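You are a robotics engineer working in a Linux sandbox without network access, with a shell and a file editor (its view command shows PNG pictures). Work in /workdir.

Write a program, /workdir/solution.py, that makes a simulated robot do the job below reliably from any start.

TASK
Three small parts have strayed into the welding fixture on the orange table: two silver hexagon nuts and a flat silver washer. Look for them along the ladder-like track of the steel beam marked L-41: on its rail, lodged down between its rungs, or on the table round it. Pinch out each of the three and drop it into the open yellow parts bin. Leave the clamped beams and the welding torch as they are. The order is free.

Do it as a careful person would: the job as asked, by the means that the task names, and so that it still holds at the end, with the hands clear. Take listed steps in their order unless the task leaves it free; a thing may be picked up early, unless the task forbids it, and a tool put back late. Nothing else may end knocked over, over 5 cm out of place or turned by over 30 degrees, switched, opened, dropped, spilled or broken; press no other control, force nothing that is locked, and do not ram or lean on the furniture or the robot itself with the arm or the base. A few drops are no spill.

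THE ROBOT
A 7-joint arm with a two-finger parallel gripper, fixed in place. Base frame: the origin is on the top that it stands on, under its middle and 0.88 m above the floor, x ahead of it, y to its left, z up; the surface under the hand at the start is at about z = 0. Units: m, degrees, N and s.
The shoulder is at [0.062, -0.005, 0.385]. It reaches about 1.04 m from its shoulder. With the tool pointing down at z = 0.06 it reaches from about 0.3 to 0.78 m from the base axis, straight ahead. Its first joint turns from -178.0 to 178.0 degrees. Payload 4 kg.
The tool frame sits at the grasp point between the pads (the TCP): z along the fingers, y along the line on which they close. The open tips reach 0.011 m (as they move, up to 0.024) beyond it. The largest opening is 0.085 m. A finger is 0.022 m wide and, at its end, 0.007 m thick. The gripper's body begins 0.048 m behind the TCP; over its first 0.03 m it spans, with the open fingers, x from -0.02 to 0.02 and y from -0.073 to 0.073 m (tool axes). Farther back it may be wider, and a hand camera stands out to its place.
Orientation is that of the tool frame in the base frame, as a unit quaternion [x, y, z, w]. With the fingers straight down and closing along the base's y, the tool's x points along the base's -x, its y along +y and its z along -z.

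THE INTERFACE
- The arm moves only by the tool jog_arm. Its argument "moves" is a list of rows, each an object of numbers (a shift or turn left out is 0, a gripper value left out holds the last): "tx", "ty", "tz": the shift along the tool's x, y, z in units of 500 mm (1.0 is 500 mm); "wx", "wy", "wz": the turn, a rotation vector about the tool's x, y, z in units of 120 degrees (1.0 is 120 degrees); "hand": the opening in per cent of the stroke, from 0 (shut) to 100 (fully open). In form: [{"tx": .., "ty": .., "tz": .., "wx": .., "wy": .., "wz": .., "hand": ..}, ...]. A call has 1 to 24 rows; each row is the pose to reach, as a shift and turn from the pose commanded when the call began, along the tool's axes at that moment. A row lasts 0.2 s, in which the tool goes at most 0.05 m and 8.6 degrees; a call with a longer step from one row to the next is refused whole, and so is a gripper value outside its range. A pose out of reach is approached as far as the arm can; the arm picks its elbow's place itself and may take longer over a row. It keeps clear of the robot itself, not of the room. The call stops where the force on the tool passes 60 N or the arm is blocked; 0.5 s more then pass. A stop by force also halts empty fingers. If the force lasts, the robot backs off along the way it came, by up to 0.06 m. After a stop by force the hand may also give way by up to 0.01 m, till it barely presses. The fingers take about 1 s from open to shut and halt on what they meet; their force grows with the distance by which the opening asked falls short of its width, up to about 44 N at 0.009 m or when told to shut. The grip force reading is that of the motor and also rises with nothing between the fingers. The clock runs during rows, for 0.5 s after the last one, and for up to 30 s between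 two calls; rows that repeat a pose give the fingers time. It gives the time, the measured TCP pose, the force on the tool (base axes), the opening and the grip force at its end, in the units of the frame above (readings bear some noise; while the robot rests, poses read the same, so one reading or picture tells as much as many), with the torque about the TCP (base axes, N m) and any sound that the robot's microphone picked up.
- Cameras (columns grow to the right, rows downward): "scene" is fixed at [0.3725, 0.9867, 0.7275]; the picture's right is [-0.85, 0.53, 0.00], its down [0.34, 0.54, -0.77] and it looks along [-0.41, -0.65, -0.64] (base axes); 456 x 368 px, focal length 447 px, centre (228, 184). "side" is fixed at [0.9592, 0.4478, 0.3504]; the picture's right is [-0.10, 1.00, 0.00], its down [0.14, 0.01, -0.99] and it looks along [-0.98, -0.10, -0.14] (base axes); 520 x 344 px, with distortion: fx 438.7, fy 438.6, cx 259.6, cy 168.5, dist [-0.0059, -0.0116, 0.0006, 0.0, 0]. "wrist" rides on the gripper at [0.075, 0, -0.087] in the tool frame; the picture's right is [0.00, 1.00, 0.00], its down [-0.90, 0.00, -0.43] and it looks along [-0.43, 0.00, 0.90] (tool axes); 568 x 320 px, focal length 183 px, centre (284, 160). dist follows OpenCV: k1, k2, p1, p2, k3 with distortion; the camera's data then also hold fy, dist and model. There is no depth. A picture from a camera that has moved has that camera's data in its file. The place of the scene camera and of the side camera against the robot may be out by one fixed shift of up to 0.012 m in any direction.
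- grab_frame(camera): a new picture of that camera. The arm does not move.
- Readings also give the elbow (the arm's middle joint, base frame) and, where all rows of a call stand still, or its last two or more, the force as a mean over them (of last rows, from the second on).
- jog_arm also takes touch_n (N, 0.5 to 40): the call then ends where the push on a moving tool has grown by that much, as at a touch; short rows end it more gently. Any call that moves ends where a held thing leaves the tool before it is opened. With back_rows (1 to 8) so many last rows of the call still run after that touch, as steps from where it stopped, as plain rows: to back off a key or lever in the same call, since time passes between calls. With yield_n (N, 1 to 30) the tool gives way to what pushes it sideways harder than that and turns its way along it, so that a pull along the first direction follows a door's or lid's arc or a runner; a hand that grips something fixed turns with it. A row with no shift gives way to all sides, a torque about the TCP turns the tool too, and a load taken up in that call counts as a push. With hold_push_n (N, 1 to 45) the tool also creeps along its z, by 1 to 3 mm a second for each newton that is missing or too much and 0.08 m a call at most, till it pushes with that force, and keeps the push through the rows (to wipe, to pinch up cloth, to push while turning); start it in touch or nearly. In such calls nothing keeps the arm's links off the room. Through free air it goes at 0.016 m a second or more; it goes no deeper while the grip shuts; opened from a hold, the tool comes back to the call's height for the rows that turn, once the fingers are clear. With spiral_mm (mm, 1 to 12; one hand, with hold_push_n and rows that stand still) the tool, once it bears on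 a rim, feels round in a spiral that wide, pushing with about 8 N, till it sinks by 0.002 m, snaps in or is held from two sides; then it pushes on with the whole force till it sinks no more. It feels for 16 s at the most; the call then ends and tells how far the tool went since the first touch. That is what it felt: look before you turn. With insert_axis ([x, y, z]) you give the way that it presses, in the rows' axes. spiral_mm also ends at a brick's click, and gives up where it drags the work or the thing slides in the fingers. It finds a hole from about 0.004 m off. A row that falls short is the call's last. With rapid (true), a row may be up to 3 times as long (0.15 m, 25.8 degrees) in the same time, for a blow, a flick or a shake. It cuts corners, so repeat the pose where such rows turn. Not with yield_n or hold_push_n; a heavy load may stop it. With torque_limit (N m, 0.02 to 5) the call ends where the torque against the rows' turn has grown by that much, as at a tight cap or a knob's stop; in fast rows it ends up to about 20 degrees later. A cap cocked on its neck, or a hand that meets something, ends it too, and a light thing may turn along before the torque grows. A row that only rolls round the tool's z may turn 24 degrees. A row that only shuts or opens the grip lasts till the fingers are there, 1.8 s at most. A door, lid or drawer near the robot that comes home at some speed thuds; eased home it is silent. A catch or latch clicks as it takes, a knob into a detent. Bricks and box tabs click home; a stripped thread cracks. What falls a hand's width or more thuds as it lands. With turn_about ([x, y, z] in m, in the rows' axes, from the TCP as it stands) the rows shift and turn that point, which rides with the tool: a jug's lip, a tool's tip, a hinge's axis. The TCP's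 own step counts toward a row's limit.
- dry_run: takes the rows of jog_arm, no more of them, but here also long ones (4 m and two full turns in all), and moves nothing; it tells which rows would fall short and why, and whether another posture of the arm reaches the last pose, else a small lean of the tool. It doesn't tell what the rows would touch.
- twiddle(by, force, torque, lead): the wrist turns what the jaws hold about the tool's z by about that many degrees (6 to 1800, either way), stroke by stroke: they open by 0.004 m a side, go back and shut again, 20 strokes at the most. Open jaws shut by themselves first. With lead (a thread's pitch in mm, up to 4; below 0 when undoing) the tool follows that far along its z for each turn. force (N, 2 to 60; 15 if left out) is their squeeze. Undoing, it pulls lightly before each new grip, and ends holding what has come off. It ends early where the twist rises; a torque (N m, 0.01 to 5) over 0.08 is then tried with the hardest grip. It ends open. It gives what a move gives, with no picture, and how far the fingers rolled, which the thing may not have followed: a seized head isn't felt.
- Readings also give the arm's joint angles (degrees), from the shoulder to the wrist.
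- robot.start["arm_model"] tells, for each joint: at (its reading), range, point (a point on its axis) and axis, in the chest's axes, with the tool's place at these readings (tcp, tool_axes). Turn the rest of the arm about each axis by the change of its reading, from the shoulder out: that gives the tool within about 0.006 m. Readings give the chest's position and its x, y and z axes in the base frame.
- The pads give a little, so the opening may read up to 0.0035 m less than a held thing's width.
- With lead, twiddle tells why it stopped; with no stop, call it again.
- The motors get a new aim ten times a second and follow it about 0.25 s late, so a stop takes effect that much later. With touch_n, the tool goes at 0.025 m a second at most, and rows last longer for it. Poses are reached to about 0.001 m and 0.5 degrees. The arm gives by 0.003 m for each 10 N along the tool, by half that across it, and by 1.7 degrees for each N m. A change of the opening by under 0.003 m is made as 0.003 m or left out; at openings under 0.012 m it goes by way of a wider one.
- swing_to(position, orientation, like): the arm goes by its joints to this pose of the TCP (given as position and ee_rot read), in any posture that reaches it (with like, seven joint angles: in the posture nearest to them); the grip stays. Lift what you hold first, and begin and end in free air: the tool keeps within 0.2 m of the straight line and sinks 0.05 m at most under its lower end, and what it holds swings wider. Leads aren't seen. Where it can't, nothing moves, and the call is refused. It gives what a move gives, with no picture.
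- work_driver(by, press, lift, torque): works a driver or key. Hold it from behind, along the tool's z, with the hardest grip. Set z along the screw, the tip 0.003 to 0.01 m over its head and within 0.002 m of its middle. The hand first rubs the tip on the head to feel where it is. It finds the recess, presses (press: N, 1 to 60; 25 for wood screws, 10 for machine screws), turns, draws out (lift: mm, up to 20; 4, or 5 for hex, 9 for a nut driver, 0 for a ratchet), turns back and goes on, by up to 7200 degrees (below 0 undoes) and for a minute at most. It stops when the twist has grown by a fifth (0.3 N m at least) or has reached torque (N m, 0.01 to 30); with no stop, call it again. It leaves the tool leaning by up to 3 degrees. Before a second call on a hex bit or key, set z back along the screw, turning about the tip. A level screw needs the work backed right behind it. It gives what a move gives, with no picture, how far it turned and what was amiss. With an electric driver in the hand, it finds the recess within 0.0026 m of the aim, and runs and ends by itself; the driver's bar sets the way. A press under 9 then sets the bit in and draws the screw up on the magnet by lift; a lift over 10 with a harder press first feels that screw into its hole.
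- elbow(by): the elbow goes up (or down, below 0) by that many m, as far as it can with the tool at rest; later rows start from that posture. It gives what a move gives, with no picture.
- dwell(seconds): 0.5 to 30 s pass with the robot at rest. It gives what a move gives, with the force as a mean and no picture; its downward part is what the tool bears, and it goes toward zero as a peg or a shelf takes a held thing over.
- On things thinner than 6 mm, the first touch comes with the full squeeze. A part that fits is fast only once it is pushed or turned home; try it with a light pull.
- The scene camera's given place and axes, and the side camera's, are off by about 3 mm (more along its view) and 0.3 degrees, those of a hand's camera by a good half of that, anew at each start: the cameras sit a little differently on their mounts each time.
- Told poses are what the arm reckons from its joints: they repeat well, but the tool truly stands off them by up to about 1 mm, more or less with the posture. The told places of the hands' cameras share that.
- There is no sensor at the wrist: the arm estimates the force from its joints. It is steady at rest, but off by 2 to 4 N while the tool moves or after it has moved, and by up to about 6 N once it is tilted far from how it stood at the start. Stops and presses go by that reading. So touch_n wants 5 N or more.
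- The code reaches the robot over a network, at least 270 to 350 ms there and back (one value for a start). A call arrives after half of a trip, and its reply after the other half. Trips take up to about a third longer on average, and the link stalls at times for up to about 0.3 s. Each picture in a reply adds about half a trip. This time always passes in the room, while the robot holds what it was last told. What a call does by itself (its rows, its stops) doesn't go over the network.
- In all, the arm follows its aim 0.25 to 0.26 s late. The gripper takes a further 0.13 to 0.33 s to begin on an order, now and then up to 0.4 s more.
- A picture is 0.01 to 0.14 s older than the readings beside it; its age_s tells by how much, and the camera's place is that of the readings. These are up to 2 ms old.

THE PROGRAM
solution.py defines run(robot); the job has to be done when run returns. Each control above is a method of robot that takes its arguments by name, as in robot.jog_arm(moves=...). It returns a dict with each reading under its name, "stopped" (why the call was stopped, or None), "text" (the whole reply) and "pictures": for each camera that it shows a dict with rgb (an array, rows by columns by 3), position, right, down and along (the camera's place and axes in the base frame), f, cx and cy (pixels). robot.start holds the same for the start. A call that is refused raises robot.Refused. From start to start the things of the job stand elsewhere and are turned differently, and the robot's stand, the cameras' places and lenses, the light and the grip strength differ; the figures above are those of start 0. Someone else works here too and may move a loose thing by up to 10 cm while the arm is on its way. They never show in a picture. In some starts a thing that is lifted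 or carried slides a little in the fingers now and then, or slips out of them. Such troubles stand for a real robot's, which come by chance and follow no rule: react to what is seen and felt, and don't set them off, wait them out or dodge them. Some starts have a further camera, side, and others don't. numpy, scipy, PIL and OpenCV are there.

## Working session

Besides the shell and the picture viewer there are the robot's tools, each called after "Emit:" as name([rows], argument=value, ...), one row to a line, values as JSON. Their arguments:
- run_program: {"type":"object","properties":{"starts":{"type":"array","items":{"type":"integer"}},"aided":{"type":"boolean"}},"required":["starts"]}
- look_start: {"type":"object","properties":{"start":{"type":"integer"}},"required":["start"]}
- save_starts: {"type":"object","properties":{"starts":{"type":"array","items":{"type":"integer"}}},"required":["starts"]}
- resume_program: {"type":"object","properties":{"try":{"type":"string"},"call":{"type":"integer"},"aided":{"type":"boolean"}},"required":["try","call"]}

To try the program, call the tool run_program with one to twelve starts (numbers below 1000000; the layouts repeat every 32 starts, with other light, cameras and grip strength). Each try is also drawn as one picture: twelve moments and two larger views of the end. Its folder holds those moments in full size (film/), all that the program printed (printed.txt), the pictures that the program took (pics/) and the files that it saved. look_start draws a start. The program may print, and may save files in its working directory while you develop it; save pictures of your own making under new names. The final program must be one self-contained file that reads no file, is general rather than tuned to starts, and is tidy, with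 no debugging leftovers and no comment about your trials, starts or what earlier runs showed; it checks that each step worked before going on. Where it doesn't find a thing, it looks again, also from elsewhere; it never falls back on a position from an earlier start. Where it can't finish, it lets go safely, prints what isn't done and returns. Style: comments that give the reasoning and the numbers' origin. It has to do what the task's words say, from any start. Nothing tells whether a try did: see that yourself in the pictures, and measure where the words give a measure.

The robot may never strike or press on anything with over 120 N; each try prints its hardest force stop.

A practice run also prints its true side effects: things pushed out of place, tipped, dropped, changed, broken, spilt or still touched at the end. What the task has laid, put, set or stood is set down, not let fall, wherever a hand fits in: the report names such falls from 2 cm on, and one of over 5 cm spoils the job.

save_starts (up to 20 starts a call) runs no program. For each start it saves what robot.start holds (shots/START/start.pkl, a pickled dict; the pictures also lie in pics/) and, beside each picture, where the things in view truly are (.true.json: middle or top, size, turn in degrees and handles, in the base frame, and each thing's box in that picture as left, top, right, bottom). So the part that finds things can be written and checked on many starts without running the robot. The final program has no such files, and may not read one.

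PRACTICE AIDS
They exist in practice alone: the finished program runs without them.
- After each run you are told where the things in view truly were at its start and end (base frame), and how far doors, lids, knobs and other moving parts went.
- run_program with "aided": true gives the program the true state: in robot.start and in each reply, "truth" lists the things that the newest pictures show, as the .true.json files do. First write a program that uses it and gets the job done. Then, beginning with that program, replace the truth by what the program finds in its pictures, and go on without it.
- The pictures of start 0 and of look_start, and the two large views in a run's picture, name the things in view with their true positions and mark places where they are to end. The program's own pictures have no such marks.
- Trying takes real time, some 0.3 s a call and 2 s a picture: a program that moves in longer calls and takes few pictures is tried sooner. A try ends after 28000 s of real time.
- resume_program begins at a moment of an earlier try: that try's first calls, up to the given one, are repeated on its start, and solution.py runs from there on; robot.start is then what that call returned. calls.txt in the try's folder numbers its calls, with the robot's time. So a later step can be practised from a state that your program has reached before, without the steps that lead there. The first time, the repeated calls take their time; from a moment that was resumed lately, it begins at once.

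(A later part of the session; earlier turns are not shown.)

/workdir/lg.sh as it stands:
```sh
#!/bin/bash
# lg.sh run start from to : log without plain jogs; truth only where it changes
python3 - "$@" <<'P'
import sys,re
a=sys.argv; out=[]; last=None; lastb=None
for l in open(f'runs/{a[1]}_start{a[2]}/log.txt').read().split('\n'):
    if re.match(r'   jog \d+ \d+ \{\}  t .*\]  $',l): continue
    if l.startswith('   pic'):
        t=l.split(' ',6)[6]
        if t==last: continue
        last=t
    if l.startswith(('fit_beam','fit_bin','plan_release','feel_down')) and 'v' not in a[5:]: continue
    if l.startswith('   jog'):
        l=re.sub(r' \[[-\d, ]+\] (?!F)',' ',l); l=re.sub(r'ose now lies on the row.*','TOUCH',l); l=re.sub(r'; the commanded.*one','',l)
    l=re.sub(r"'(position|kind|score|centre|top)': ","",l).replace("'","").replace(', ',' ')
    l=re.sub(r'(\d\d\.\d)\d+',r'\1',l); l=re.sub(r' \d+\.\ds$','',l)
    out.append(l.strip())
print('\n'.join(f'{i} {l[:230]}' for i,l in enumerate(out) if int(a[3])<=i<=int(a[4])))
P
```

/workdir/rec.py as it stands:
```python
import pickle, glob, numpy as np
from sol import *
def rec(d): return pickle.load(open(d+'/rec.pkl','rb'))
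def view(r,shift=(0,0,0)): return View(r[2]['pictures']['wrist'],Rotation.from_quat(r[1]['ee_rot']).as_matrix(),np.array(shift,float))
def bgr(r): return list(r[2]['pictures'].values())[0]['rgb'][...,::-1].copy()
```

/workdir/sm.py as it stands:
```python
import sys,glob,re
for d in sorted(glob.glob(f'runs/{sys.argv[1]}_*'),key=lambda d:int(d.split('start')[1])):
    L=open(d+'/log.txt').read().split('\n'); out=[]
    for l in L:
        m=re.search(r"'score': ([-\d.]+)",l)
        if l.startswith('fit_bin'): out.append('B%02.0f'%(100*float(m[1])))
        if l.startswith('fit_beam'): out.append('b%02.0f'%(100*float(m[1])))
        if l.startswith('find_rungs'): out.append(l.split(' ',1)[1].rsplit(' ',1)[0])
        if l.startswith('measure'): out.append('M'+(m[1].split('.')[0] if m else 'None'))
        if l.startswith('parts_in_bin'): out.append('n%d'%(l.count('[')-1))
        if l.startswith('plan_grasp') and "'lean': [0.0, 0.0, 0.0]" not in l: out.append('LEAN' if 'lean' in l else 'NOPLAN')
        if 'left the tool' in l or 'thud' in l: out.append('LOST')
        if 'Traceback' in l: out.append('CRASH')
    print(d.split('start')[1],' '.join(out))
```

```bash
cd /workdir && cat src/p1_see.py
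```

```text
# ---------------------------------------------------------------------------------------------
# Seeing. Every search lays a grid on a level plane of the room and reads a picture there, so
# that shapes have their true size whatever the camera's place.
# ---------------------------------------------------------------------------------------------

# Where the hand, at any opening, may stand in the wrist camera's picture (column, row).
HAND_OUTLINE = np.array([(186, 173), (382, 173), (492, 236), (568, 296), (568, 320), (0, 320),
                         (0, 296), (76, 236)])


class View:
    """One picture and its camera. For the wrist camera, also the tool's axes and the camera's shift."""

    def __init__(self, picture, tool_axes=None, shift=None):
        rgb = np.array(picture['rgb'], np.float32)
        if tool_axes is not None:
            rgb[cv2.fillPoly(np.zeros(rgb.shape[:2], np.uint8), [HAND_OUTLINE], 1) > 0] = np.nan
        _, green, blue = rgb.transpose(2, 0, 1)
        # The orange table and the yellow bin have little blue in them, bare metal has much.
        self.metal = np.ascontiguousarray(blue)
        self.yellow = green - 0.5 * blue
        self.tool_axes, self.shift = tool_axes, shift
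        self.told = np.array(picture['position'], float)
        self.axes = np.array([picture['right'], picture['down'], picture['along']], float)
        self.focal = picture['f']
        self.centre = np.array([picture['cx'], picture['cy']]) - 0.5

    @property
    def origin(self):
        """All wrist views share one shift, so measuring it puts the earlier ones right as well."""
        return self.told if self.shift is None else self.told + self.tool_axes @ self.shift

    def read(self, channel, points):
        """The channel's values at a grid of points; NaN where the picture doesn't show them."""
        local = (points - self.origin) @ self.axes.T
        pixels = self.centre + self.focal * local[..., :2] / np.maximum(local[..., 2:], 1e-3)
        pixels = np.clip(pixels, -10, 10000).astype(np.float32)
        return cv2.remap(channel, pixels, None, cv2.INTER_LINEAR, borderValue=np.nan)

    def slide(self, point, z):
        """The point at height z on the line of sight through the given one."""
        return self.origin + (point - self.origin) * (z - self.origin[2]) / (point[2] - self.origin[2])


def step_up(values, axis, reach, cap):
    """How much the values rise across each place, capped so that no short stretch decides."""
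    rise = np.roll(values, -reach, axis) - np.roll(values, reach, axis)
    return np.nan_to_num(np.clip(rise / cap, -1, 1))


@dataclass
class Bin:
    centre: np.ndarray
    angle: float      # from the low front toward the back
    score: float


def yellowest_spot(view):
    """Where, within the arm's range, something of the bin's size is yellowest."""
    step = 0.01
    points = grid((0, 0, 0.7 * BIN_TOP), 0, span(1.0, step), span(1.0, step))
    yellow = np.nan_to_num(view.read(view.yellow - 0.5 * view.metal, points))
    yellow = ndimage.uniform_filter(yellow, round(0.12 / step))
    radius = np.linalg.norm(points[..., :2], axis=-1)
    return points[peak(np.where((radius > 0.25) & (radius < 0.95), yellow, np.nan))]


def fit_bin(views, near, within, angles):
    """Fit the bin's outline to the edges where the yellow ends. A score of 1 is the whole outline."""
    step = 0.0025
    half = (round(BIN_LENGTH / 2 / step), round(BIN_WIDTH / 2 / step))
    # The four walls: the grid's axis across each, its side of the middle, and its height.
    walls = ((0, -1, BIN_FRONT_TOP), (0, 1, BIN_TOP), (1, -1, BIN_TOP), (1, 1, BIN_TOP))
    offsets = span(within + BIN_LENGTH / 2 + 4 * step, step)
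    middles = np.meshgrid(offsets, offsets, indexing='ij')
    allowed = np.hypot(*middles) <= within

    def wall_edge(plane, axis, side):
        # Two widths of step, so that a wall a few millimetres off still counts for half.
        fall = -side * (step_up(plane, axis, 1, 25) + step_up(plane, axis, 3, 25)) / 2
        return np.roll(ndimage.uniform_filter1d(fall, 2 * half[1 - axis], 1 - axis), -side * half[axis], axis)

    best = Bin(np.array(near), 0.0, -np.inf)
    for angle in angles:
        points = grid(at_height(near, 0), angle, offsets, offsets)
        score = 0
        for view in views:
            planes = {z: view.read(view.yellow, points + [0, 0, z]) for z in (0, BIN_FRONT_TOP, BIN_TOP)}
            for axis, side, top in walls:
                rim, foot = wall_edge(planes[top], axis, side), wall_edge(planes[0], axis, side)
                # A camera outside a wall sees the yellow end at its foot, and its rim only faintly.
                camera = (view.origin - near) @ heading(angle + 90 * axis)
                outside = side * (camera - middles[axis]) > half[axis] * step
                score = score + np.where(outside, np.maximum(rim, foot), rim) / (4 * len(views))
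        index = peak(np.where(allowed, score, np.nan))
        if score[index] > best.score:
            best = Bin(points[index], float(angle), float(score[index]))
    return best


@dataclass
class Beam:
    origin: np.ndarray    # a point under the middle line of the gap
    angle: float          # the way across it, from the wide rail toward the thin strip
    score: float

    def place(self, across, along, z=0.0):
        return at_height(self.origin + across * heading(self.angle) + along * heading(self.angle + 90), z)

    def coordinates(self, points):
        offset = np.asarray(points) - self.origin
        return offset @ heading(self.angle), offset @ heading(self.angle + 90)


def fit_beam(views, near, angles, within, length, step):
    """Find the four long edges of the rail and the strip. A score of 1 is all four throughout."""
    edges = ((-GAP / 2 - RAIL, 1), (-GAP / 2, -1), (GAP / 2, 1), (GAP / 2 + STRIP, -1))
    across = span(within + GAP + RAIL, step)
    best = Beam(np.array(near), 0.0, -np.inf)
    for angle in angles:
        points = grid(at_height(near, BEAM_TOP), angle, across, span(length / 2, 0.005))
        rise = np.mean([step_up(view.read(view.metal, points), 0, round(0.002 / step), 40).mean(axis=1)
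                        for view in views], axis=0)
        found = np.array([sign * np.roll(rise, -round(edge / step)) for edge, sign in edges])
        # The weakest edge counts for half, or the rail alone would pass for the whole ladder.
        score = np.where(abs(across) <= within, (found.mean(axis=0) + found.min(axis=0)) / 2, np.nan)
        index, = peak(score)
        if score[index] > best.score:
            best = Beam(at_height(near + across[index] * heading(angle), 0), float(angle), float(score[index]))
    return best


def find_rungs(views, beam, along):
    """How far along the beam the middle of the next rung lies, on either side of a place in the gap.

    Seen from inside a cell, a rung's dark side ends where its light top begins. Read at the height
    of the rungs, that edge lies at the same place in every view; the plates lower down shift.
    """
    step = 0.001
    rungs = []
    for way in (-1, 1):
        distances = np.arange(0, 0.2, step)
        points = grid(beam.place(0, along, BEAM_TOP), beam.angle + way * 90, distances, span(0.02, 0.004))
        profiles = np.array([np.median(view.read(view.metal, points), axis=1) for view in views])
        rises = np.nan_to_num(np.roll(profiles, -2, 1) - np.roll(profiles, 2, 1))
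        rise = ndimage.maximum_filter1d(rises, 3, axis=1).min(axis=0)
        for index in np.flatnonzero(rise[2:-2] > 15) + 2:
            index += np.argmax(rises.sum(axis=0)[index:index + 5])
            top = profiles[:, index + 3:index + round(RUNG / step) - 5]
            if top.size and np.all(np.isnan(top) | (top > profiles[:, index - 3, None] + 10)):
                rungs.append(along + way * (distances[index] + RUNG / 2))
                break
    return rungs


def part_scores(view, kind, points):
    """How well a part of this kind, with the middle of its top at each point, explains the picture.

    A ring's score is the lesser of two contrasts in grey levels: the top face against the hole, and
    the top face against its surroundings. Both must hold nearly all the way round, which scuffs,
    welds and edges don't manage. A top without a hole must stand out all the way round, as the
    bolts and the plates' ends don't.
    """
    def circle(radius, count=12):
        return np.array([view.read(view.metal, points + radius * heading(angle))
                         for angle in np.arange(count) * 360 / count])

    if not kind.hole:
        return circle(kind.inner / 2, 6).mean(axis=0) - circle(kind.outer + 0.002, 24).max(axis=0)
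    hole = circle(0.4 * kind.hole, 4).mean(axis=0)
    face, around = circle((kind.hole + kind.inner) / 2), circle(kind.outer + 0.002)
    score = np.minimum(np.sort(face - around, axis=0)[2], np.sort(face, axis=0)[1] - hole)
    return np.where(np.isnan(around).any(axis=0), np.nan, score)


def fit_part(view, kind, near, within):
    """The best fit within that distance of a point, at the point's height: (score, middle)."""
    offsets = span(within, 0.0005)
    points = grid(near, 0, offsets, offsets)
    scores = np.nan_to_num(part_scores(view, kind, points))
    index = peak(scores)
    if scores[index] <= 0:
        return 0.0, near
    # The score has a flat top, so the middle of that top is truer than its highest point.
    weights = np.maximum(scores - 0.6 * scores[index], 0)
    weights[np.linalg.norm(points - points[index], axis=-1) > 0.005] = 0
    return float(scores[index]), np.tensordot(weights, points, 2) / weights.sum()


@dataclass
class Part:
    kind: Kind
    top: np.ndarray   # the middle of its top face
    score: float

    @property
    def floor(self):
        return self.top[2] - self.kind.height


def spot_parts(view, kinds, within):
    """Parts under the camera, best first. One picture leaves their height, and so their kind, open."""
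    step = 0.0012
    found = []
    for kind in kinds:
        for floor in (0.0, BEAM_TOP):
            points = grid(at_height(view.origin, floor + kind.height), 0, span(within, step), span(within, step))
            scores = np.nan_to_num(part_scores(view, kind, points))
            best = (scores == ndimage.maximum_filter(scores, 15)) & (scores > kind.contrast)
            found += [Part(kind, top, float(score)) for top, score in zip(points[best], scores[best])]
    return sorted(found, key=lambda part: -part.score)


def cross_sights(views, points):
    """Where lines of sight meet: (point, shift of the camera in the tool's x and y, worst miss).

    The shift shows only between views with the hand turned differently; else it comes out as 0.
    """
    rows, sides = [], []
    for view, point in zip(views, points):
        way = (point - view.origin) / np.linalg.norm(point - view.origin)
        square = np.eye(3) - np.outer(way, way)
        rows.append(np.hstack([square, -square @ view.tool_axes[:, :2]]))
        sides.append(square @ view.origin)
    # A sight is good to about 0.3 mm and the camera's mount to 2 mm: hence the pull toward no shift.
    pull = np.hstack([np.zeros((2, 3)), 0.15 * np.eye(2)])
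    answer = np.linalg.lstsq(np.vstack(rows + [pull]), np.hstack(sides + [0, 0]), rcond=None)[0]
    miss = max(np.linalg.norm(row @ answer - side) for row, side in zip(rows, sides))
    return answer[:3], answer[3:], miss


def measure(views, first, kinds):
    """Follow a part from the first view into the others: (part, camera shift, views that show it), or None."""
    def fits(kind, near, within):
        found = {view: fit_part(view, kind, near, within) for view in views}
        # Half a ring doesn't pass for a ring, but half a flat does, and its middle is then off.
        least = max(kind.contrast, 0 if kind.hole else 0.7 * max(score for score, _ in found.values()))
        return {view: fit for view, fit in found.items() if fit[0] > least}

    def total(found):
        return sum(score for score, _ in found.values())

    def meeting(found):
        return cross_sights(list(found), [middle for _, middle in found.values()])

    # Try the heights along the first line of sight. 12 mm takes in the camera's shift, which
    # counts twice when the hand is turned round.
    found = max((fits(kind, views[0].slide(first, floor + kind.height), 0.012)
                 for kind in kinds for floor in np.arange(0, BEAM_TOP + 0.01, 0.0175)), key=total)
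    if len(found) < 2:
        return None
    # With the height known, the size tells the kind.
    top, _, _ = meeting(found)
    kind, found = max(((kind, fits(kind, top, 0.008)) for kind in kinds), key=lambda pair: total(pair[1]))
    if len(found) < 2:
        return None
    top, shift, miss = meeting(found)
    if miss > 0.0015 or not -0.01 < top[2] - kind.height < BEAM_TOP + 0.015:
        return None
    return Part(kind, top, total(found) / len(found)), shift, list(found)


def parts_in_bin(view, parts_bin):
    """Where grey patches lie on the bin's yellow floor. Parts that touch make one patch."""
    step = 0.001
    points = grid(at_height(parts_bin.centre, BIN_FLOOR + 0.004), parts_bin.angle,
                  span(BIN_LENGTH / 2 - 0.008, step), span(BIN_WIDTH / 2 - 0.006, step))
    yellow, blue = view.read(view.yellow, points), view.read(view.metal, points)
    # Blue over green is about 0.5 on the bin and about 1 on steel, lit or shaded.
    grey = np.nan_to_num(blue / (yellow + 0.5 * blue + 1)) > 0.8
    labels, count = ndimage.label(ndimage.binary_closing(grey, iterations=2))
    patches = [points[labels == label] for label in range(1, count + 1)]
    return [patch.mean(axis=0) for patch in patches if len(patch) > 40]     # a nut on its side is 130 mm2
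```

```bash
cd /workdir && cat src/p2_arm.py src/p3_plan.py
```

```text
# ---------------------------------------------------------------------------------------------
# The arm.
# ---------------------------------------------------------------------------------------------

DOWN = np.array([0.0, 0.0, -1.0])
SHOULDER = np.array([0.06, 0.0, 0.385])     # on the first joint's axis
WRIST_TO_TCP = 0.31
WRIST_RANGE = (0.246, 0.725)                # from the shoulder, with the elbow folded and stretched
ROLL_RANGE = 135                            # of the last joint's 175; a leaning elbow uses up the rest
MAST = np.array([-0.045, 0.17, 0.0])        # stands on the robot's own plate
CAMERA = np.array([0.075, 0.0, -0.087])     # in the tool frame
STROKE = 0.085
TRAVEL = BIN_TOP + 0.05                     # TCP height at which the tips clear all near the beam


def polar(point):
    """Distance and bearing from the first joint's axis."""
    x, y = point[0] - SHOULDER[0], point[1] - SHOULDER[1]
    return float(np.hypot(x, y)), float(np.degrees(np.arctan2(y, x)))


def cartesian(radius, bearing, z):
    return at_height(SHOULDER + radius * heading(bearing), z)


def tip_reach(opening):
    """How far the tips stand beyond the TCP: they swing on 57.5 mm links, 11 mm out when open."""
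    return np.sqrt(0.0575 ** 2 - (0.037 - (STROKE - opening) / 2) ** 2) - 0.033


@dataclass
class Pose:
    position: np.ndarray
    yaw: float        # where the tool's x, the camera's side, points
    lean: np.ndarray = field(default_factory=lambda: np.zeros(3))   # level; the fingers' slant

    @property
    def axes(self):
        upright = np.column_stack([heading(self.yaw), heading(self.yaw - 90), DOWN])
        return Rotation.from_rotvec(np.radians(np.cross(DOWN, self.lean))).as_matrix() @ upright

    @property
    def roll(self):
        """About what the last joint reads in this pose."""
        return wrap(self.yaw - polar(self.position)[1])

    def at(self, z):
        return replace(self, position=at_height(self.position, z))

    def shifted(self, by):
        return replace(self, position=self.position + by)

    def reachable(self, margin=0.0):
        wrist = np.linalg.norm(self.position - WRIST_TO_TCP * self.axes[:, 2] - SHOULDER)
        off_mast = level_distance(self.position, MAST) > 0.17 and polar(self.position)[1] < polar(MAST)[1] - 12
        in_range = WRIST_RANGE[0] + margin <= wrist <= WRIST_RANGE[1] - margin
        return off_mast and in_range and abs(self.roll) <= ROLL_RANGE


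def viewpoint(camera, yaw):
    """A pose with the camera at that point, leaning or turning only as the reach asks; None if there is none."""
    outward = heading(polar(camera)[1])
    choices = [(slant, turn) for slant in range(-20, 41, 2) for turn in (0, -30, 30, -60, 60, 180)]
    for slant, turn in sorted(choices, key=lambda choice: abs(choice[0]) + abs(choice[1]) / 6):
        pose = Pose(camera, yaw + turn, slant * outward)
        pose = pose.shifted(-pose.axes @ CAMERA)
        # What lies under the camera is 16 degrees from the picture's top and 29 from the fingers.
        if pose.reachable(0.01) and -6 < pose.lean @ heading(pose.yaw) < 22:
            return pose
    return None


def way_between(start, roll, goal, step):
    """Poses from start to goal round the first joint, turning the way that keeps the last one off its stops."""
    (radius, bearing), (goal_radius, goal_bearing) = polar(start.position), polar(goal.position)
    turn = goal_bearing - bearing + goal.roll - roll
    change = np.array([goal_radius - radius, goal_bearing - bearing, goal.position[2] - start.position[2]])
    length = np.linalg.norm(change * [1, np.radians(max(radius, goal_radius)), 1])
    count = int(max(length / step, (abs(turn) + np.linalg.norm(goal.lean - start.lean)) / 8)) + 1
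    return [Pose(cartesian(*([radius, bearing, start.position[2]] + share * change)),
                 start.yaw + share * turn, start.lean + share * (goal.lean - start.lean))
            for share in np.arange(1, count + 1) / count]


class Slipped(Exception):
    """The held part has left the fingers."""


class Arm:
    def __init__(self, robot):
        self.robot = robot
        self.reading = robot.start
        self.camera_shift = np.zeros(3)     # of the wrist camera from its told place, in the tool frame

    @property
    def pose(self):
        axes = Rotation.from_quat(self.reading['ee_rot']).as_matrix()
        slant = np.degrees(np.arccos(np.clip(axes[:, 2] @ DOWN, -1, 1)))
        lean = slant * heading(np.degrees(np.arctan2(axes[1, 2], axes[0, 2])))
        side = Rotation.from_rotvec(np.radians(np.cross(lean, DOWN))).apply(axes[:, 0])
        return Pose(np.array(self.reading['position']), np.degrees(np.arctan2(side[1], side[0])), lean)

    @property
    def opening(self):
        return self.reading['grip_width']

    def move(self, goal, step=0.04, via=None, **options):
        """Go to the pose, without a halt at a pose on the way. False if a touch or a blow ended the move."""
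        for _ in range(8):
            start = self.pose
            last_joint = self.reading['joint angles'][-1]
            roll = last_joint + wrap(start.roll - last_joint)
            poses = (way_between(start, roll, goal, step) if via is None else
                     way_between(start, roll, via, step) + way_between(via, via.roll, goal, step))
            via = None
            rows = []
            for pose in poses[:24]:
                shift = start.axes.T @ (pose.position - start.position) / 0.5
                spin = np.degrees(Rotation.from_matrix(start.axes.T @ pose.axes).as_rotvec()) / 120
                rows.append(dict(zip(('tx', 'ty', 'tz', 'wx', 'wy', 'wz'), map(float, [*shift, *spin]))))
                if np.linalg.norm(spin) > 1.3:      # a rotation vector flips at half a turn
                    break
            self.reading = self.robot.jog_arm(moves=rows, **options)
            if 'left the tool' in (self.reading['stopped'] or ''):
                raise Slipped
            if self.reading['stopped']:
                return False
            if len(rows) == len(poses):
                break
        return True

    def travel(self, goal, step=0.04):
        """Straight up, across over everything, and straight down."""
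        up = self.pose.at(TRAVEL) if self.pose.position[2] < TRAVEL - 0.015 else None
        if goal.position[2] >= TRAVEL - 0.015:
            return self.move(goal, step, via=up)
        return self.move(goal.at(TRAVEL), step, via=up) and self.move(goal, step)

    def stands_at(self, goal):
        turn = Rotation.from_matrix(self.pose.axes.T @ goal.axes).magnitude()
        return np.linalg.norm(self.pose.position - goal.position) < 0.004 and turn < np.radians(1.5)

    def grip(self, opening):
        self.reading = self.robot.jog_arm(moves=[{'hand': float(100 * opening / STROKE)}])

    def look(self):
        return View(self.robot.grab_frame(camera='wrist')['pictures']['wrist'], self.pose.axes, self.camera_shift)

    def look_from(self, camera, yaw):
        """A view from that point, or None if the hand can't be brought there."""
        pose = viewpoint(camera, yaw)
        if pose is None:
            return None
        self.travel(pose)
        return self.look()


# ---------------------------------------------------------------------------------------------
# Room for the hand. It always comes straight down and every obstacle counts as solid down to
# the table, so a pose that is clear has a clear way to it.
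# ---------------------------------------------------------------------------------------------

@dataclass
class Block:
    centre: np.ndarray
    angle: float
    length: float     # at that angle
    width: float
    top: float

    def distance(self, points):
        offset = points - self.centre
        gaps = np.array([abs(offset @ heading(self.angle)) - self.length / 2,
                         abs(offset @ heading(self.angle + 90)) - self.width / 2, points[..., 2] - self.top])
        return np.linalg.norm(np.maximum(gaps, 0), axis=0) + np.minimum(gaps.max(axis=0), 0)


ROBOT_PLATE = Block(np.array([0.0, 0.08, 0.0]), 0, 0.245, 0.28, 0.11)


def beam_blocks(beam, rungs):
    return ([Block(beam.place(-(GAP + RAIL) / 2, 0), beam.angle, RAIL, 4.0, BEAM_TOP),
             Block(beam.place((GAP + STRIP) / 2, 0), beam.angle, STRIP, 4.0, BEAM_TOP)]
            + [Block(beam.place(0, along), beam.angle, GAP, RUNG, BEAM_TOP) for along in rungs])


def bin_block(parts_bin, top):
    return Block(parts_bin.centre, parts_bin.angle, BIN_LENGTH, BIN_WIDTH, top)


def bin_walls(parts_bin):
    wall, ledge = 0.006, 0.02     # a ledge runs along the inside of the back wall
    back, left = heading(parts_bin.angle), heading(parts_bin.angle + 90)
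    return [Block(parts_bin.centre + offset, parts_bin.angle, length, width, top)
            for offset, length, width, top in (
                (left * (BIN_WIDTH - wall) / 2, BIN_LENGTH, wall, BIN_TOP),
                (-left * (BIN_WIDTH - wall) / 2, BIN_LENGTH, wall, BIN_TOP),
                (back * (BIN_LENGTH - ledge) / 2, ledge, BIN_WIDTH, BIN_TOP),
                (-back * (BIN_LENGTH - wall) / 2, wall, BIN_WIDTH, BIN_FRONT_TOP))]


def hand_points(opening):
    """Points all over the hand, in the tool frame, so close together that no wall fits between them."""
    # The fingers' outline: how far each stands out beyond its pad, by the height over the tips.
    heights = np.r_[0, 0.007, np.arange(0.012, 0.11, 0.006)]
    beyond = np.interp(heights, (0, 0.007, 0.036, 0.045, 0.069, 0.096), (0.007, 0.0135, 0.0135, 0.031, 0.04, 0.053))
    thickness = np.interp(heights, (0.007, 0.036), (0.011, 0.014))
    points = [(x, y, height) for height, out, half in zip(heights, opening / 2 + beyond, thickness)
              for x in (-half, 0, half) for y in np.linspace(-out, out, int(out / 0.005) + 2)]
    # The inner knuckles, the box behind them, the camera and the body.
    points += [(x, y, height) for x in (-0.0195, 0.0195) for y in span(0.03, 0.01) for height in (0.062, 0.085)]
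    points += [(x, y, 0.11) for x in np.linspace(-0.057, 0.1, 24) for y in span(0.022, 0.011)]
    points += [(*(0.046 * heading(angle)[:2]), 0.13) for angle in range(0, 360, 10)]
    return np.array(points) * [1, 1, -1] + [0, 0, tip_reach(opening)]


def tips_at(point, yaw, lean, opening):
    """The pose with the middle of the tips over the point and their lowest corner at its height."""
    pose = Pose(point, yaw, lean)
    axes = pose.axes
    lowest = abs(axes[2, 0]) * 0.011 + abs(axes[2, 1]) * (opening / 2 + 0.007)
    return pose.shifted(-tip_reach(opening) * axes[:, 2] - lowest * DOWN)


def clearance(pose, hand, blocks):
    points = pose.position + hand @ pose.axes.T
    return min((block.distance(points).min() for block in blocks), default=1.0)


def in_reach(pose, margin=0.0):
    return pose.reachable(margin) and pose.at(TRAVEL).reachable(margin)


def best_pose(options, opening, blocks, least, enough):
    """Of (cost, point, yaw, lean) the cheapest pose with at least that much room round the hand.

    Each millimetre of room short of enough costs 1 more.
    """
    hand = hand_points(opening)
    best_cost, best = np.inf, None
    for cost, point, yaw, lean in sorted(options, key=lambda option: option[0]):
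        if cost >= best_cost:
            break
        pose = tips_at(point, yaw, lean, opening)
        room = clearance(pose, hand, blocks)
        cost += 1000 * max(enough - room, 0)
        if room >= least and cost < best_cost and in_reach(pose):
            best_cost, best = cost, pose
    return best


def options_round(point, beam, plays, slants, tilts, failed_yaws):
    """Ways to set the tips on a point, for best_pose.

    The 22 mm pads may be 6 mm off the middle along their width, and one of plays (mm) off it along
    the jaws' line. Slants tip that line, tilts turn the hand about it.
    """
    options = []
    for turn in (*range(0, 360, 15), -5, 5, 175, 185):
        yaw = beam.angle + turn
        x, y = heading(yaw), heading(yaw - 90)
        # Closing along the beam keeps both tips on the rail, and the camera on the strip's side
        # sees best into the gap.
        cost = 2 * abs(np.sin(np.radians(turn))) + abs(wrap(turn)) / 180
        cost += sum(3 for failed in failed_yaws if abs(wrap(yaw - failed)) < 20)
        options += [(cost + 0.06 * dx ** 2 + 0.5 * abs(dy) + 0.4 * abs(slant) + 0.2 * abs(tilt),
                     point + (dx * x + dy * y) / 1000, yaw, slant * y + tilt * x)
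                    for dx in span(6, 3) for dy in plays for slant in slants for tilt in tilts]
    return options


def plan_grasp(part, beam, blocks, failed_yaws):
    """A pose with the open tips round the part, on what it lies on; None if the hand has no room."""
    # The washer is so thin that only level tips catch it. A nut still has half its height in both
    # pads at a slant of 10 degrees, or at a tilt of 20.
    slants, tilts = ((0,), (0,)) if part.kind is WASHER else (span(10, 5), (-20, *span(10, 5), 20))
    options = options_round(at_height(part.top, part.floor), beam, span(2, 2), slants, tilts, failed_yaws)
    return best_pose(options, part.kind.opening, blocks, least=0.0015, enough=0.005)


def plan_drag(part, beam, blocks, failed_yaws):
    """How to draw a cornered part into the open: (pose with the shut tips on it, way), or None."""
    # The shut fingers widen by 30 degrees a side, so a slant of 35 lets their tips reach any wall.
    # Only their lower edge, 6 mm from their middle, presses straight down, so it must be on the part.
    pose = None
    for off_middle in (0, 3, 6):
        options = [option for slant in span(35, 7)
                   for option in options_round(part.top, beam, [(6 - off_middle) * np.sign(slant)], [slant],
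                                               span(15, 5), failed_yaws)]
        pose = pose or best_pose(options, 0, blocks, least=0.0005, enough=0.003)
    if pose is None:
        return None
    shut_hand, open_hand = hand_points(0), hand_points(part.kind.opening)

    def gain(way):
        grasps = [tips_at(at_height(part.top + way, part.floor), beam.angle + turn, np.zeros(3), part.kind.opening)
                  for turn in range(0, 360, 15)]
        room = max((clearance(grasp, open_hand, blocks) for grasp in grasps if in_reach(grasp, 0.01)), default=-1.0)
        return min(room, 0.008) + 0.05 * min(block.distance(part.top + way) for block in blocks)

    turns = (90, -90) if part.floor > BEAM_TOP / 2 else range(0, 360, 15)     # never off the rail
    ways = [length * heading(beam.angle + turn) for length in (0.02, 0.035, 0.05) for turn in turns]
    ways = [way for way in ways if in_reach(pose.shifted(way))
            and all(clearance(pose.shifted(share * way), shut_hand, blocks) > 0 for share in (0.25, 0.5, 0.75, 1))]
    return (pose, max(ways, key=gain)) if ways else None


def plan_release(parts_bin, opening, contents, yaw):
    """A pose inside the bin, low enough that nothing bounces out, and off the parts already there."""
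    outward = heading(polar(parts_bin.centre)[1])
    spots = grid(parts_bin.centre, parts_bin.angle, span(0.06, 0.02), span(0.036, 0.018)).reshape(-1, 3)
    options = []
    for spot in spots:
        cost = 50 * level_distance(spot, parts_bin.centre)
        cost += sum(400 * max(0.036 - level_distance(spot, other), 0) for other in contents)
        # The jaws go along the bin's length, where the knuckles have room. With the tips 36 mm up
        # they pass over a nut that stands on another.
        options += [(cost + 0.1 * slant + 300 * height + abs(wrap(turned - yaw)) / 180,
                     at_height(spot, BIN_FLOOR + height), turned, slant * outward)
                    for turned in (parts_bin.angle + 90, parts_bin.angle - 90)
                    for slant in range(0, 41, 4) for height in (0.036, 0.048, 0.08, BIN_TOP)]
    return best_pose(options, opening, bin_walls(parts_bin), least=0.012, enough=0.024)
```

```bash
cd /workdir && cat src/p4_job.py
```

```text
# ---------------------------------------------------------------------------------------------
# The job.
# ---------------------------------------------------------------------------------------------

# Least scores that count as found. From above, the bin scores over 0.6 and the beam over 0.33,
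# and nothing else comes near. With the hand over the bin, half of its outline is hidden.
BIN_SEEN, BIN_HALF_SEEN, BEAM_SEEN = 0.55, 0.3, 0.28
OVERVIEW, OVER_BIN, SURVEY, CLOSE = 0.50, 0.37, 0.33, 0.27      # heights of the camera
TRIES, SURVEYS, GOES = 6, 4, 36     # at a part that stays in one place; of the fixture; in all


class Job:
    def __init__(self, robot):
        self.arm = Arm(robot)
        self.bin = self.beam = None
        self.ladder_views = []    # of the first survey
        self.calibrated = False   # whether the wrist camera's shift has been measured
        self.astray = False       # whether a nut may have tumbled onto its side
        self.leads = []           # places at which to look for a part, in turn
        self.failures = []        # (place, yaw) of the goes that came to nothing
        self.taken_from = None    # the grasp of the part in the hand
        self.contents = []        # places of the parts seen in the bin
        self.released = 0

    # -- Finding ------------------------------------------------------------------------------

    def find_fixture(self):
        """Find the bin, and the beam beside it. The start's pictures only tell which way to look."""
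        pictures, tool_axes = self.arm.robot.start['pictures'], self.arm.pose.axes
        spots = [yellowest_spot(View(pictures[name], tool_axes if name == 'wrist' else None))
                 for name in ('scene', 'side', 'wrist') if name in pictures]
        for spot in spots:
            radius, bearing = polar(spot)
            views = []
            for turn in (-10, -28, 8, -46):
                aim = min(bearing + turn, 100)      # beyond that the arm nears its mast
                view = self.arm.look_from(cartesian(np.clip(radius, 0.45, 0.6), aim, OVERVIEW), aim - 90)
                if view is None:
                    continue
                views.append(view)
                if self.bin is None:
                    found = fit_bin([view], spot, 0.3, range(0, 360, 4))
                    self.bin = found if found.score > BIN_SEEN else None
                if self.bin is not None and self.beam is None:
                    # The other beam lies over 0.5 m from the bin.
                    found = fit_beam([view], self.bin.centre, np.arange(0, 360, 1.5), 0.38, 0.6, 0.002)
                    self.beam = found if found.score > BEAM_SEEN else None
                if self.beam is not None and self.look_into_bin(views[:2]):
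                    return True
        return False

    def look_into_bin(self, earlier=None):
        """Find the bin anew from above, wherever it has been pushed, and see what lies in it.

        One view can mistake the low front for the back; with earlier ones from elsewhere it can't.
        """
        for height in (OVER_BIN, OVERVIEW, OVER_BIN):
            # The bin's length goes along the picture's, with the camera on the hand's far side.
            outward = polar(self.bin.centre)[1]
            yaw = min((self.bin.angle + 90, self.bin.angle - 90), key=lambda yaw: abs(wrap(yaw - outward)))
            view = self.arm.look_from(at_height(self.bin.centre, height) + 0.02 * heading(yaw), yaw)
            if view is None:
                continue
            angles = self.bin.angle + span(30, 3)
            found = fit_bin([view], self.bin.centre, 0.2, np.r_[angles, angles + 180] if earlier else angles)
            if found.score > BIN_SEEN:
                moved = level_distance(found.centre, self.bin.centre)
                self.bin = found
                if earlier:
                    both = fit_bin([view] + earlier, found.centre, 0.04, np.r_[angles, angles + 180])
                    self.bin = fit_bin([view], found.centre, 0.04, both.angle + span(6, 1.5))
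                if moved < 0.04:        # else the walls hid part of the floor
                    self.contents = parts_in_bin(view, self.bin)
                    return True
        return False

    def refine_beam(self, views, length):
        _, along = self.beam.coordinates(np.mean([view.origin for view in views], axis=0))
        found = fit_beam(views, self.beam.place(0, along), self.beam.angle + span(1.5, 0.25), 0.012, length, 0.0005)
        if found.score > BEAM_SEEN:
            self.beam = found

    def sightings(self, view, within):
        """The parts in a view that lie round this beam and outside the bin, each once."""
        outline = bin_block(self.bin, BIN_TOP)
        found = []
        for part in spot_parts(view, (NUT, WASHER), within) + spot_parts(view, (TUMBLED,) * self.astray, within):
            across, _ = self.beam.coordinates(view.slide(part.top, BEAM_TOP))
            over_beam = -GAP / 2 - RAIL < across < GAP / 2 + STRIP
            over_rail = -GAP / 2 - RAIL + 0.005 < across < -GAP / 2 - 0.005
            # No nut is carried beyond the strip, and there the pushers' bolts look like tumbled ones.
            limit = GAP / 2 if part.kind is TUMBLED else 0.2
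            if ((over_beam if part.floor > BEAM_TOP / 2 else not over_rail) and -0.45 < across < limit
                    and outline.distance(view.slide(part.top, BIN_FLOOR)) > 0
                    and all(level_distance(view.slide(part.top, other.top[2]), other.top) > 0.015 for other in found)):
                found.append(part)
        return found

    def add_lead(self, place):
        if all(level_distance(place, lead) > 0.025 for lead in self.leads):
            self.leads.append(place)

    def survey(self):
        """Look along the ladder, and if that shows too few parts, along the table on both sides."""
        for across in (0.0, -0.12, -0.25, 0.13):
            _, nearest = self.beam.coordinates(SHOULDER)
            way = np.sign(self.beam.coordinates(self.bin.centre)[1] - nearest)
            # Over the stretch that the arm reaches, and so close together that no rung hides a part from all.
            places = [self.beam.place(across, nearest + way * along, SURVEY) for along in np.arange(0.67, 0.2, -0.15)]
            views = [view for view in (self.arm.look_from(place, self.beam.angle) for place in places) if view]
            if views and not self.ladder_views:
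                self.ladder_views = views
                self.refine_beam(views, 0.7)
            for view in views:
                for part in self.sightings(view, 0.2):
                    self.add_lead(part.top)
            if len(self.leads) >= len(WANTED) - len(self.contents):
                break
        # Clear the top of the beam first, so that the hand never reaches down past a loose part.
        self.leads.sort(key=lambda lead: (-round(lead[2] / BEAM_TOP), level_distance(lead, self.arm.pose.position)))

    def inspect(self, lead):
        """Look closely for the part next to a lead: (part, the obstacles round it), or None."""
        view = self.arm.look_from(at_height(lead, CLOSE), self.beam.angle)
        seen = self.sightings(view, 0.16) if view else []
        if not seen:
            return None
        first = min(seen, key=lambda part: level_distance(part.top, lead))
        for part in seen:
            if part is not first:
                self.add_lead(part.top)
        # Two more views from along the beam, where the rails hide nothing, give the height. Until
        # the camera's true place on the hand is known, one more is taken with the hand turned round.
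        above = at_height(first.top, CLOSE)
        views = [view] + [self.arm.look_from(above + way * 0.045 * heading(self.beam.angle + 90), self.beam.angle)
                          for way in (-1, 1)]
        turned = None
        if not self.calibrated:
            turned = self.arm.look_from(above, polar(above)[1] - np.copysign(95, self.arm.pose.roll))
        views = [view for view in views + [turned] if view]
        measured = measure(views, first.top, (TUMBLED,) if first.kind is TUMBLED else (NUT, WASHER))
        if measured is None:
            return None
        part, shift, used = measured
        self.leads = [lead for lead in self.leads if level_distance(lead, part.top) > 0.025]

        # Parts lie on the table, on the beam or on the fixture's low plates. The first two levels
        # are known, and what the measured height is off by is the camera's shift along the tool.
        rise = min((part.floor - level for level in (0.0, BEAM_TOP)), key=abs)
        rise = rise if abs(rise) < (0.003 if self.calibrated and part.kind is not TUMBLED else 0.008) else 0.0
        part.top[2] -= rise
        if turned in used and len(used) > 2:
            self.calibrated = True
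            self.arm.camera_shift += [*shift, rise]
            self.refine_beam(self.ladder_views, 0.7)

        rungs = []
        if abs(self.beam.coordinates(part.top)[0]) < GAP / 2 and part.floor < BEAM_TOP - 0.01:
            self.refine_beam(views, 0.3)
            rungs = find_rungs(views, self.beam, self.beam.coordinates(part.top)[1])
        blocks = [*beam_blocks(self.beam, rungs), *bin_walls(self.bin), bin_block(self.bin, BIN_FRONT_TOP), ROBOT_PLATE]
        return part, [block for block in blocks if block.top > part.floor + 0.008]

    # -- Handling -----------------------------------------------------------------------------

    def feel_down(self, pose, depth):
        """Lower the hand till it touches: how far over the pose that was, or None if not by that depth under it."""
        z = pose.position[2]
        if self.arm.move(pose.at(z + 0.006), touch_n=8) and self.arm.move(pose.at(z - depth), step=0.001, touch_n=5):
            return None
        return self.arm.pose.position[2] - z

    def pinch_washer(self):
        """A firm squeeze pops the thin washer out from the tips' ends, so aim for 1 to 7 N."""
        asked = 2 * WASHER.outer - 0.0007       # the pads give about that much
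        for _ in range(8):
            self.arm.grip(asked)
            force = self.arm.reading['grasp_force']
            if 1 < force < 7:
                return True
            asked += 0.0002 if force >= 7 else -0.0002
            if asked < 2 * WASHER.outer - 0.0016:
                break
            self.arm.grip(2 * WASHER.outer + 0.004)     # the jaws ignore changes under 3 mm
        return False

    def holds_nut(self):
        return NUT.height - 0.003 < self.arm.opening < 2 * NUT.outer + 0.003

    def pinch(self, kind):
        if kind is WASHER:
            return self.pinch_washer()
        self.arm.grip(0)
        return self.holds_nut()

    def pick(self, part, grasp, trust):
        """Pinch the part; without it, raise the hand. With trust, go on even if the last look doesn't show it."""
        self.arm.grip(part.kind.opening)
        # From 0.09 m up the part shows over the fingers, and the camera sees into the gap.
        hover = grasp.at(max(part.top[2] + 0.09, BEAM_TOP + 0.055))
        if not self.approach(hover):
            print(f"The hand didn't get over the {part.kind.name}.")
            return False
        score, top = fit_part(self.arm.look(), part.kind, part.top, 0.006)
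        if score > part.kind.contrast / 2 and level_distance(top, part.top) < 0.004:
            closing = heading(grasp.yaw - 90)
            grasp = grasp.shifted(closing * (closing @ (top - part.top)))
        elif not trust:
            print(f'The {part.kind.name} no longer shows where it was.')
            return False
        over = self.feel_down(grasp, 0.005)
        if over is None:        # the tips have passed by a narrow support, which they must not grip
            self.arm.move(grasp.shifted(-0.001 * DOWN))
        if over is not None and over > max(part.kind.height - 0.003, 0.005):
            print(f'The hand met something on its way down to the {part.kind.name}.')
        elif self.pinch(part.kind):
            self.taken_from = grasp
            return True
        else:
            print(f'The jaws found no {part.kind.name}.')
        self.let_go(part.kind.opening)
        return False

    def approach(self, hover):
        """Come to a pose under the height of travel; the last stretch by touch, for the bin may have been moved."""
        return (self.arm.travel(hover.at(TRAVEL)) and self.arm.move(hover, touch_n=8)
                and self.arm.stands_at(hover))

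    def drag(self, pose, way):
        """Press the shut tips on a part and draw it along: the pads hold better than the table does."""
        self.arm.grip(0)
        over = self.feel_down(pose, 0.007) if self.approach(pose.at(BEAM_TOP + 0.055)) else None
        if over is not None and over < 0.005:
            pressed = pose.at(self.arm.pose.position[2] - 0.002)      # the arm gives 3 mm for 10 N
            self.arm.move(pressed)
            self.arm.move(pressed.shifted(way), step=0.004, touch_n=20)
        self.arm.move(self.arm.pose.at(TRAVEL))

    def bin_has_stayed(self):
        """Whether the bin, which is loose, stands where it did, as seen from just over it.

        The hand hides one of its ends from there, so its place along its length is less sure.
        """
        found = fit_bin([self.arm.look()], self.bin.centre, 0.13, self.bin.angle + span(21, 3))
        shift = found.centre - self.bin.centre
        return (found.score > BIN_HALF_SEEN and abs(found.angle - self.bin.angle) < 7
                and abs(shift @ heading(self.bin.angle)) < 0.025 and abs(shift @ heading(self.bin.angle + 90)) < 0.012)

    def deliver(self, part):
        """Take the held part into the bin and let it go. False if the hand found no way in."""
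        confirmed = False
        for _ in range(5):
            release = plan_release(self.bin, part.kind.opening, self.contents, self.arm.pose.yaw)
            if release is None:
                return False
            # Look before the tips pass the rim, and again once they are just under it.
            inside = release.at(max(release.position[2], BIN_TOP + 0.01))
            if (self.arm.travel(release.at(TRAVEL), step=0.03) and (confirmed or self.bin_has_stayed())
                    and self.arm.move(inside, touch_n=6) and (confirmed or self.bin_has_stayed())
                    and self.arm.move(release, touch_n=6)):
                if part.kind is not WASHER and not self.holds_nut():
                    raise Slipped
                self.let_go(part.kind.opening)
                self.released += 1
                return True
            # A full view that shows the bin unmoved counts for more than the half hidden ones.
            before = self.bin.centre
            confirmed = self.look_into_bin() and level_distance(before, self.bin.centre) < 0.012
        return False

    def let_go(self, opening):
        self.arm.grip(opening)
        self.taken_from = None
        self.arm.move(self.arm.pose.at(TRAVEL))

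    def put_back(self):
        """Set the held part down where it came from."""
        self.arm.travel(self.taken_from.at(TRAVEL), step=0.03)
        self.arm.move(self.taken_from.shifted(-0.001 * DOWN), touch_n=6)
        self.let_go(self.arm.opening + 0.008)

    def note_failure(self, part, pose, earlier):
        """Look for the part again: at once at first, later only after the others."""
        self.astray = True
        self.failures.append((part.top, pose.yaw))
        self.leads.insert(0 if earlier < 2 else len(self.leads), part.top)

    def fetch(self, lead):
        """One go at the part next to a lead. Whatever goes wrong leaves a new lead."""
        found = self.inspect(lead)
        if found is None:
            return
        part, blocks = found
        failed = [yaw for place, yaw in self.failures if level_distance(place, part.top) < 0.004]
        if len(failed) >= TRIES:
            return
        grasp = plan_grasp(part, self.beam, blocks, failed[1:])
        # After three vain grasps something unseen is in the way, so then the part is shifted too.
        drag = plan_drag(part, self.beam, blocks, failed) if grasp is None or len(failed) == 3 else None
        if drag is not None:
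            print(f'Drawing the {part.kind.name} into the open.')
            self.drag(*drag)
            self.note_failure(part, drag[0], len(failed))
        elif grasp is None:
            print(f'The hand has no room at the {part.kind.name}.')
        elif self.pick(part, grasp, trust=bool(failed)):
            self.carry(part)
        else:
            self.note_failure(part, grasp, len(failed))

    def carry(self, part):
        """Bring the held part to the bin, and see whether the bin then holds one more."""
        count, place = len(self.contents), part.top
        try:
            if not self.deliver(part):
                print(f'Found no way into the bin with the {part.kind.name}.')
                self.put_back()
        except Slipped:
            print(f'The {part.kind.name} slipped out of the fingers.')
            self.taken_from, place = None, self.arm.pose.position
        self.look_into_bin()
        if len(self.contents) <= count:
            self.astray = True
            self.leads.insert(0, place)

    def work(self):
        if not self.find_fixture():
            print('Found no beam beside the bin.' if self.bin else 'Found no yellow bin.')
            return
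        surveys = 0
        for _ in range(GOES):
            if self.leads:
                self.fetch(self.leads.pop(0))
            elif len(self.contents) >= len(WANTED) or surveys == SURVEYS:
                return
            else:
                if surveys:
                    self.astray = True
                    self.look_into_bin()
                self.survey()
                surveys += 1

    def withdraw(self):
        """After a refused call: leave nothing in the hand, and the hand clear of everything."""
        try:
            if self.taken_from is not None:
                self.put_back()
            elif self.arm.pose.position[2] < TRAVEL:
                self.arm.move(self.arm.pose.at(TRAVEL))
        except (Slipped, self.arm.robot.Refused):
            print("The hand couldn't be cleared.")


def run(robot):
    job = Job(robot)
    try:
        job.work()
    except robot.Refused as refusal:
        print(f'The robot refused a call: {refusal}')
        job.withdraw()
    if len(job.contents) >= len(WANTED):
        print('Done: both nuts and the washer lie in the bin.')
    else:
        print(f'Not seen done: the bin shows {len(job.contents)} of the {len(WANTED)} parts; '
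              f'{job.released} were let go in it.')
```

```bash
cd /workdir && ls runs | tail -5 && ls runs/017 && cat lg.sh rec.py sm.py src/dev_tail.py && cat runs/017/*24*/printed.txt | head -30
```

```text
017_start23
017_start24
017_start4
017_start7
017_start8ls: cannot access 'runs/017': No such file or directory
```

```bash
cd /workdir && cat lg.sh rec.py sm.py src/dev_tail.py; cat runs/017_start24/printed.txt | head -30; ls runs/017_start24
```

```text
#!/bin/bash
# lg.sh run start from to : log without plain jogs; truth only where it changes
python3 - "$@" <<'P'
import sys,re
a=sys.argv; out=[]; last=None; lastb=None
for l in open(f'runs/{a[1]}_start{a[2]}/log.txt').read().split('\n'):
    if re.match(r'   jog \d+ \d+ \{\}  t .*\]  $',l): continue
    if l.startswith('   pic'):
        t=l.split(' ',6)[6]
        if t==last: continue
        last=t
    if l.startswith(('fit_beam','fit_bin','plan_release','feel_down')) and 'v' not in a[5:]: continue
    if l.startswith('   jog'):
        l=re.sub(r' \[[-\d, ]+\] (?!F)',' ',l); l=re.sub(r'ose now lies on the row.*','TOUCH',l); l=re.sub(r'; the commanded.*one','',l)
    l=re.sub(r"'(position|kind|score|centre|top)': ","",l).replace("'","").replace(', ',' ')
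    l=re.sub(r'(\d\d\.\d)\d+',r'\1',l); l=re.sub(r' \d+\.\ds$','',l)
    out.append(l.strip())
print('\n'.join(f'{i} {l[:230]}' for i,l in enumerate(out) if int(a[3])<=i<=int(a[4])))
P
import pickle, glob, numpy as np
from sol import *
def rec(d): return pickle.load(open(d+'/rec.pkl','rb'))
def view(r,shift=(0,0,0)): return View(r[2]['pictures']['wrist'],Rotation.from_quat(r[1]['ee_rot']).as_matrix(),np.array(shift,float))
def bgr(r): return list(r[2]['pictures'].values())[0]['rgb'][...,::-1].copy()
import sys,glob,re
for d in sorted(glob.glob(f'runs/{sys.argv[1]}_*'),key=lambda d:int(d.split('start')[1])):
    L=open(d+'/log.txt').read().split('\n'); out=[]
    for l in L:
        m=re.search(r"'score': ([-\d.]+)",l)
        if l.startswith('fit_bin'): out.append('B%02.0f'%(100*float(m[1])))
        if l.startswith('fit_beam'): out.append('b%02.0f'%(100*float(m[1])))
        if l.startswith('find_rungs'): out.append(l.split(' ',1)[1].rsplit(' ',1)[0])
        if l.startswith('measure'): out.append('M'+(m[1].split('.')[0] if m else 'None'))
        if l.startswith('parts_in_bin'): out.append('n%d'%(l.count('[')-1))
        if l.startswith('plan_grasp') and "'lean': [0.0, 0.0, 0.0]" not in l: out.append('LEAN' if 'lean' in l else 'NOPLAN')
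        if 'left the tool' in l or 'thud' in l: out.append('LOST')
        if 'Traceback' in l: out.append('CRASH')
    print(d.split('start')[1],' '.join(out))


# ---- development logging only ----
import pickle as _pk, time as _tm, traceback as _tb, sys as _sys
_F = open('log.txt', 'w'); _REC = []
def _L(*a): print(*a, file=_F, flush=True)
def _r(x, n=4):
    if isinstance(x, np.ndarray): return np.round(x, n).tolist()
    if isinstance(x, (float, np.floating)): return round(float(x), n)
    if isinstance(x, (list, tuple)): return [_r(v, n) for v in x]
    if isinstance(x, Kind): return x.name
    if isinstance(x, (View, Block)): return '.'
    if hasattr(x, '__dataclass_fields__'): return {k: _r(getattr(x, k), n) for k in x.__dataclass_fields__}
    return x
class _Proxy:
    def __init__(s, r): s.r = r; s.start = r.start; s.Refused = r.Refused; s.n = 0; s.last = r.start; s.truth = {}
    def jog_arm(s, **k):
        o = s.r.jog_arm(**k); s.n += 1; s.last = o
        _L('   jog', s.n, len(k['moves']), {a: b for a, b in k.items() if a != 'moves'}, round(k['moves'][0]['hand'] * .85, 1) if 'hand' in k['moves'][0] else '', 't', o['time'], o['position'], 'F', o['force'], o['grip_width'], o['grasp_force'], [round(j) for j in o['joint angles']], (o['stopped'] or '')[-60:], [l for l in o['text'].split('\n') if 'hear' in l] or '')
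        return o
    def grab_frame(s, **k):
        o = s.r.grab_frame(**k); s.n += 1
        _REC.append((_sys._getframe(2).f_code.co_name + '/' + _sys._getframe(3).f_code.co_name, {a: b for a, b in s.last.items() if a != 'pictures'}, o))
        _L('   pic', s.n, '#%d' % (len(_REC) - 1), [(t['name'][:3], t['centre'], t.get('tilt')) for t in o.get('truth', []) if t['name'] in ('nut', 'washer', 'parts bin')])
        return o
    def __getattr__(s, n): return getattr(s.r, n)
def _wrap(f, name):
    def g(*a, **k):
        t = _tm.time(); o = f(*a, **k); _L(name, _r(o), '%.1fs' % (_tm.time() - t)); return o
    return g
for _n in 'fit_bin fit_beam find_rungs measure parts_in_bin plan_grasp plan_release plan_drag spot_lumps'.split():
    if _n in globals(): globals()[_n] = _wrap(globals()[_n], _n)
for _n in 'sightings feel_down pick deliver drag'.split(): setattr(Job, _n, _wrap(getattr(Job, _n), _n))
_run = run
def run(robot):
    try: _run(_Proxy(robot))
    except Exception: _L(_tb.format_exc()); print(_tb.format_exc()[-600:])
    finally: _pk.dump(_REC, open('rec.pkl', 'wb'))
The nut slipped out of the fingers.
The nut slipped out of the fingers.
The nut slipped out of the fingers.
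The hand has no room at the nut.
The hand has no room at the nut.
The hand has no room at the nut.
Not seen done: the bin shows 2 of the 3 parts; 1 were let go in it.
calls.txt
film
film.png
log.txt
pics
printed.txt
rec.pkl
solution.py
```

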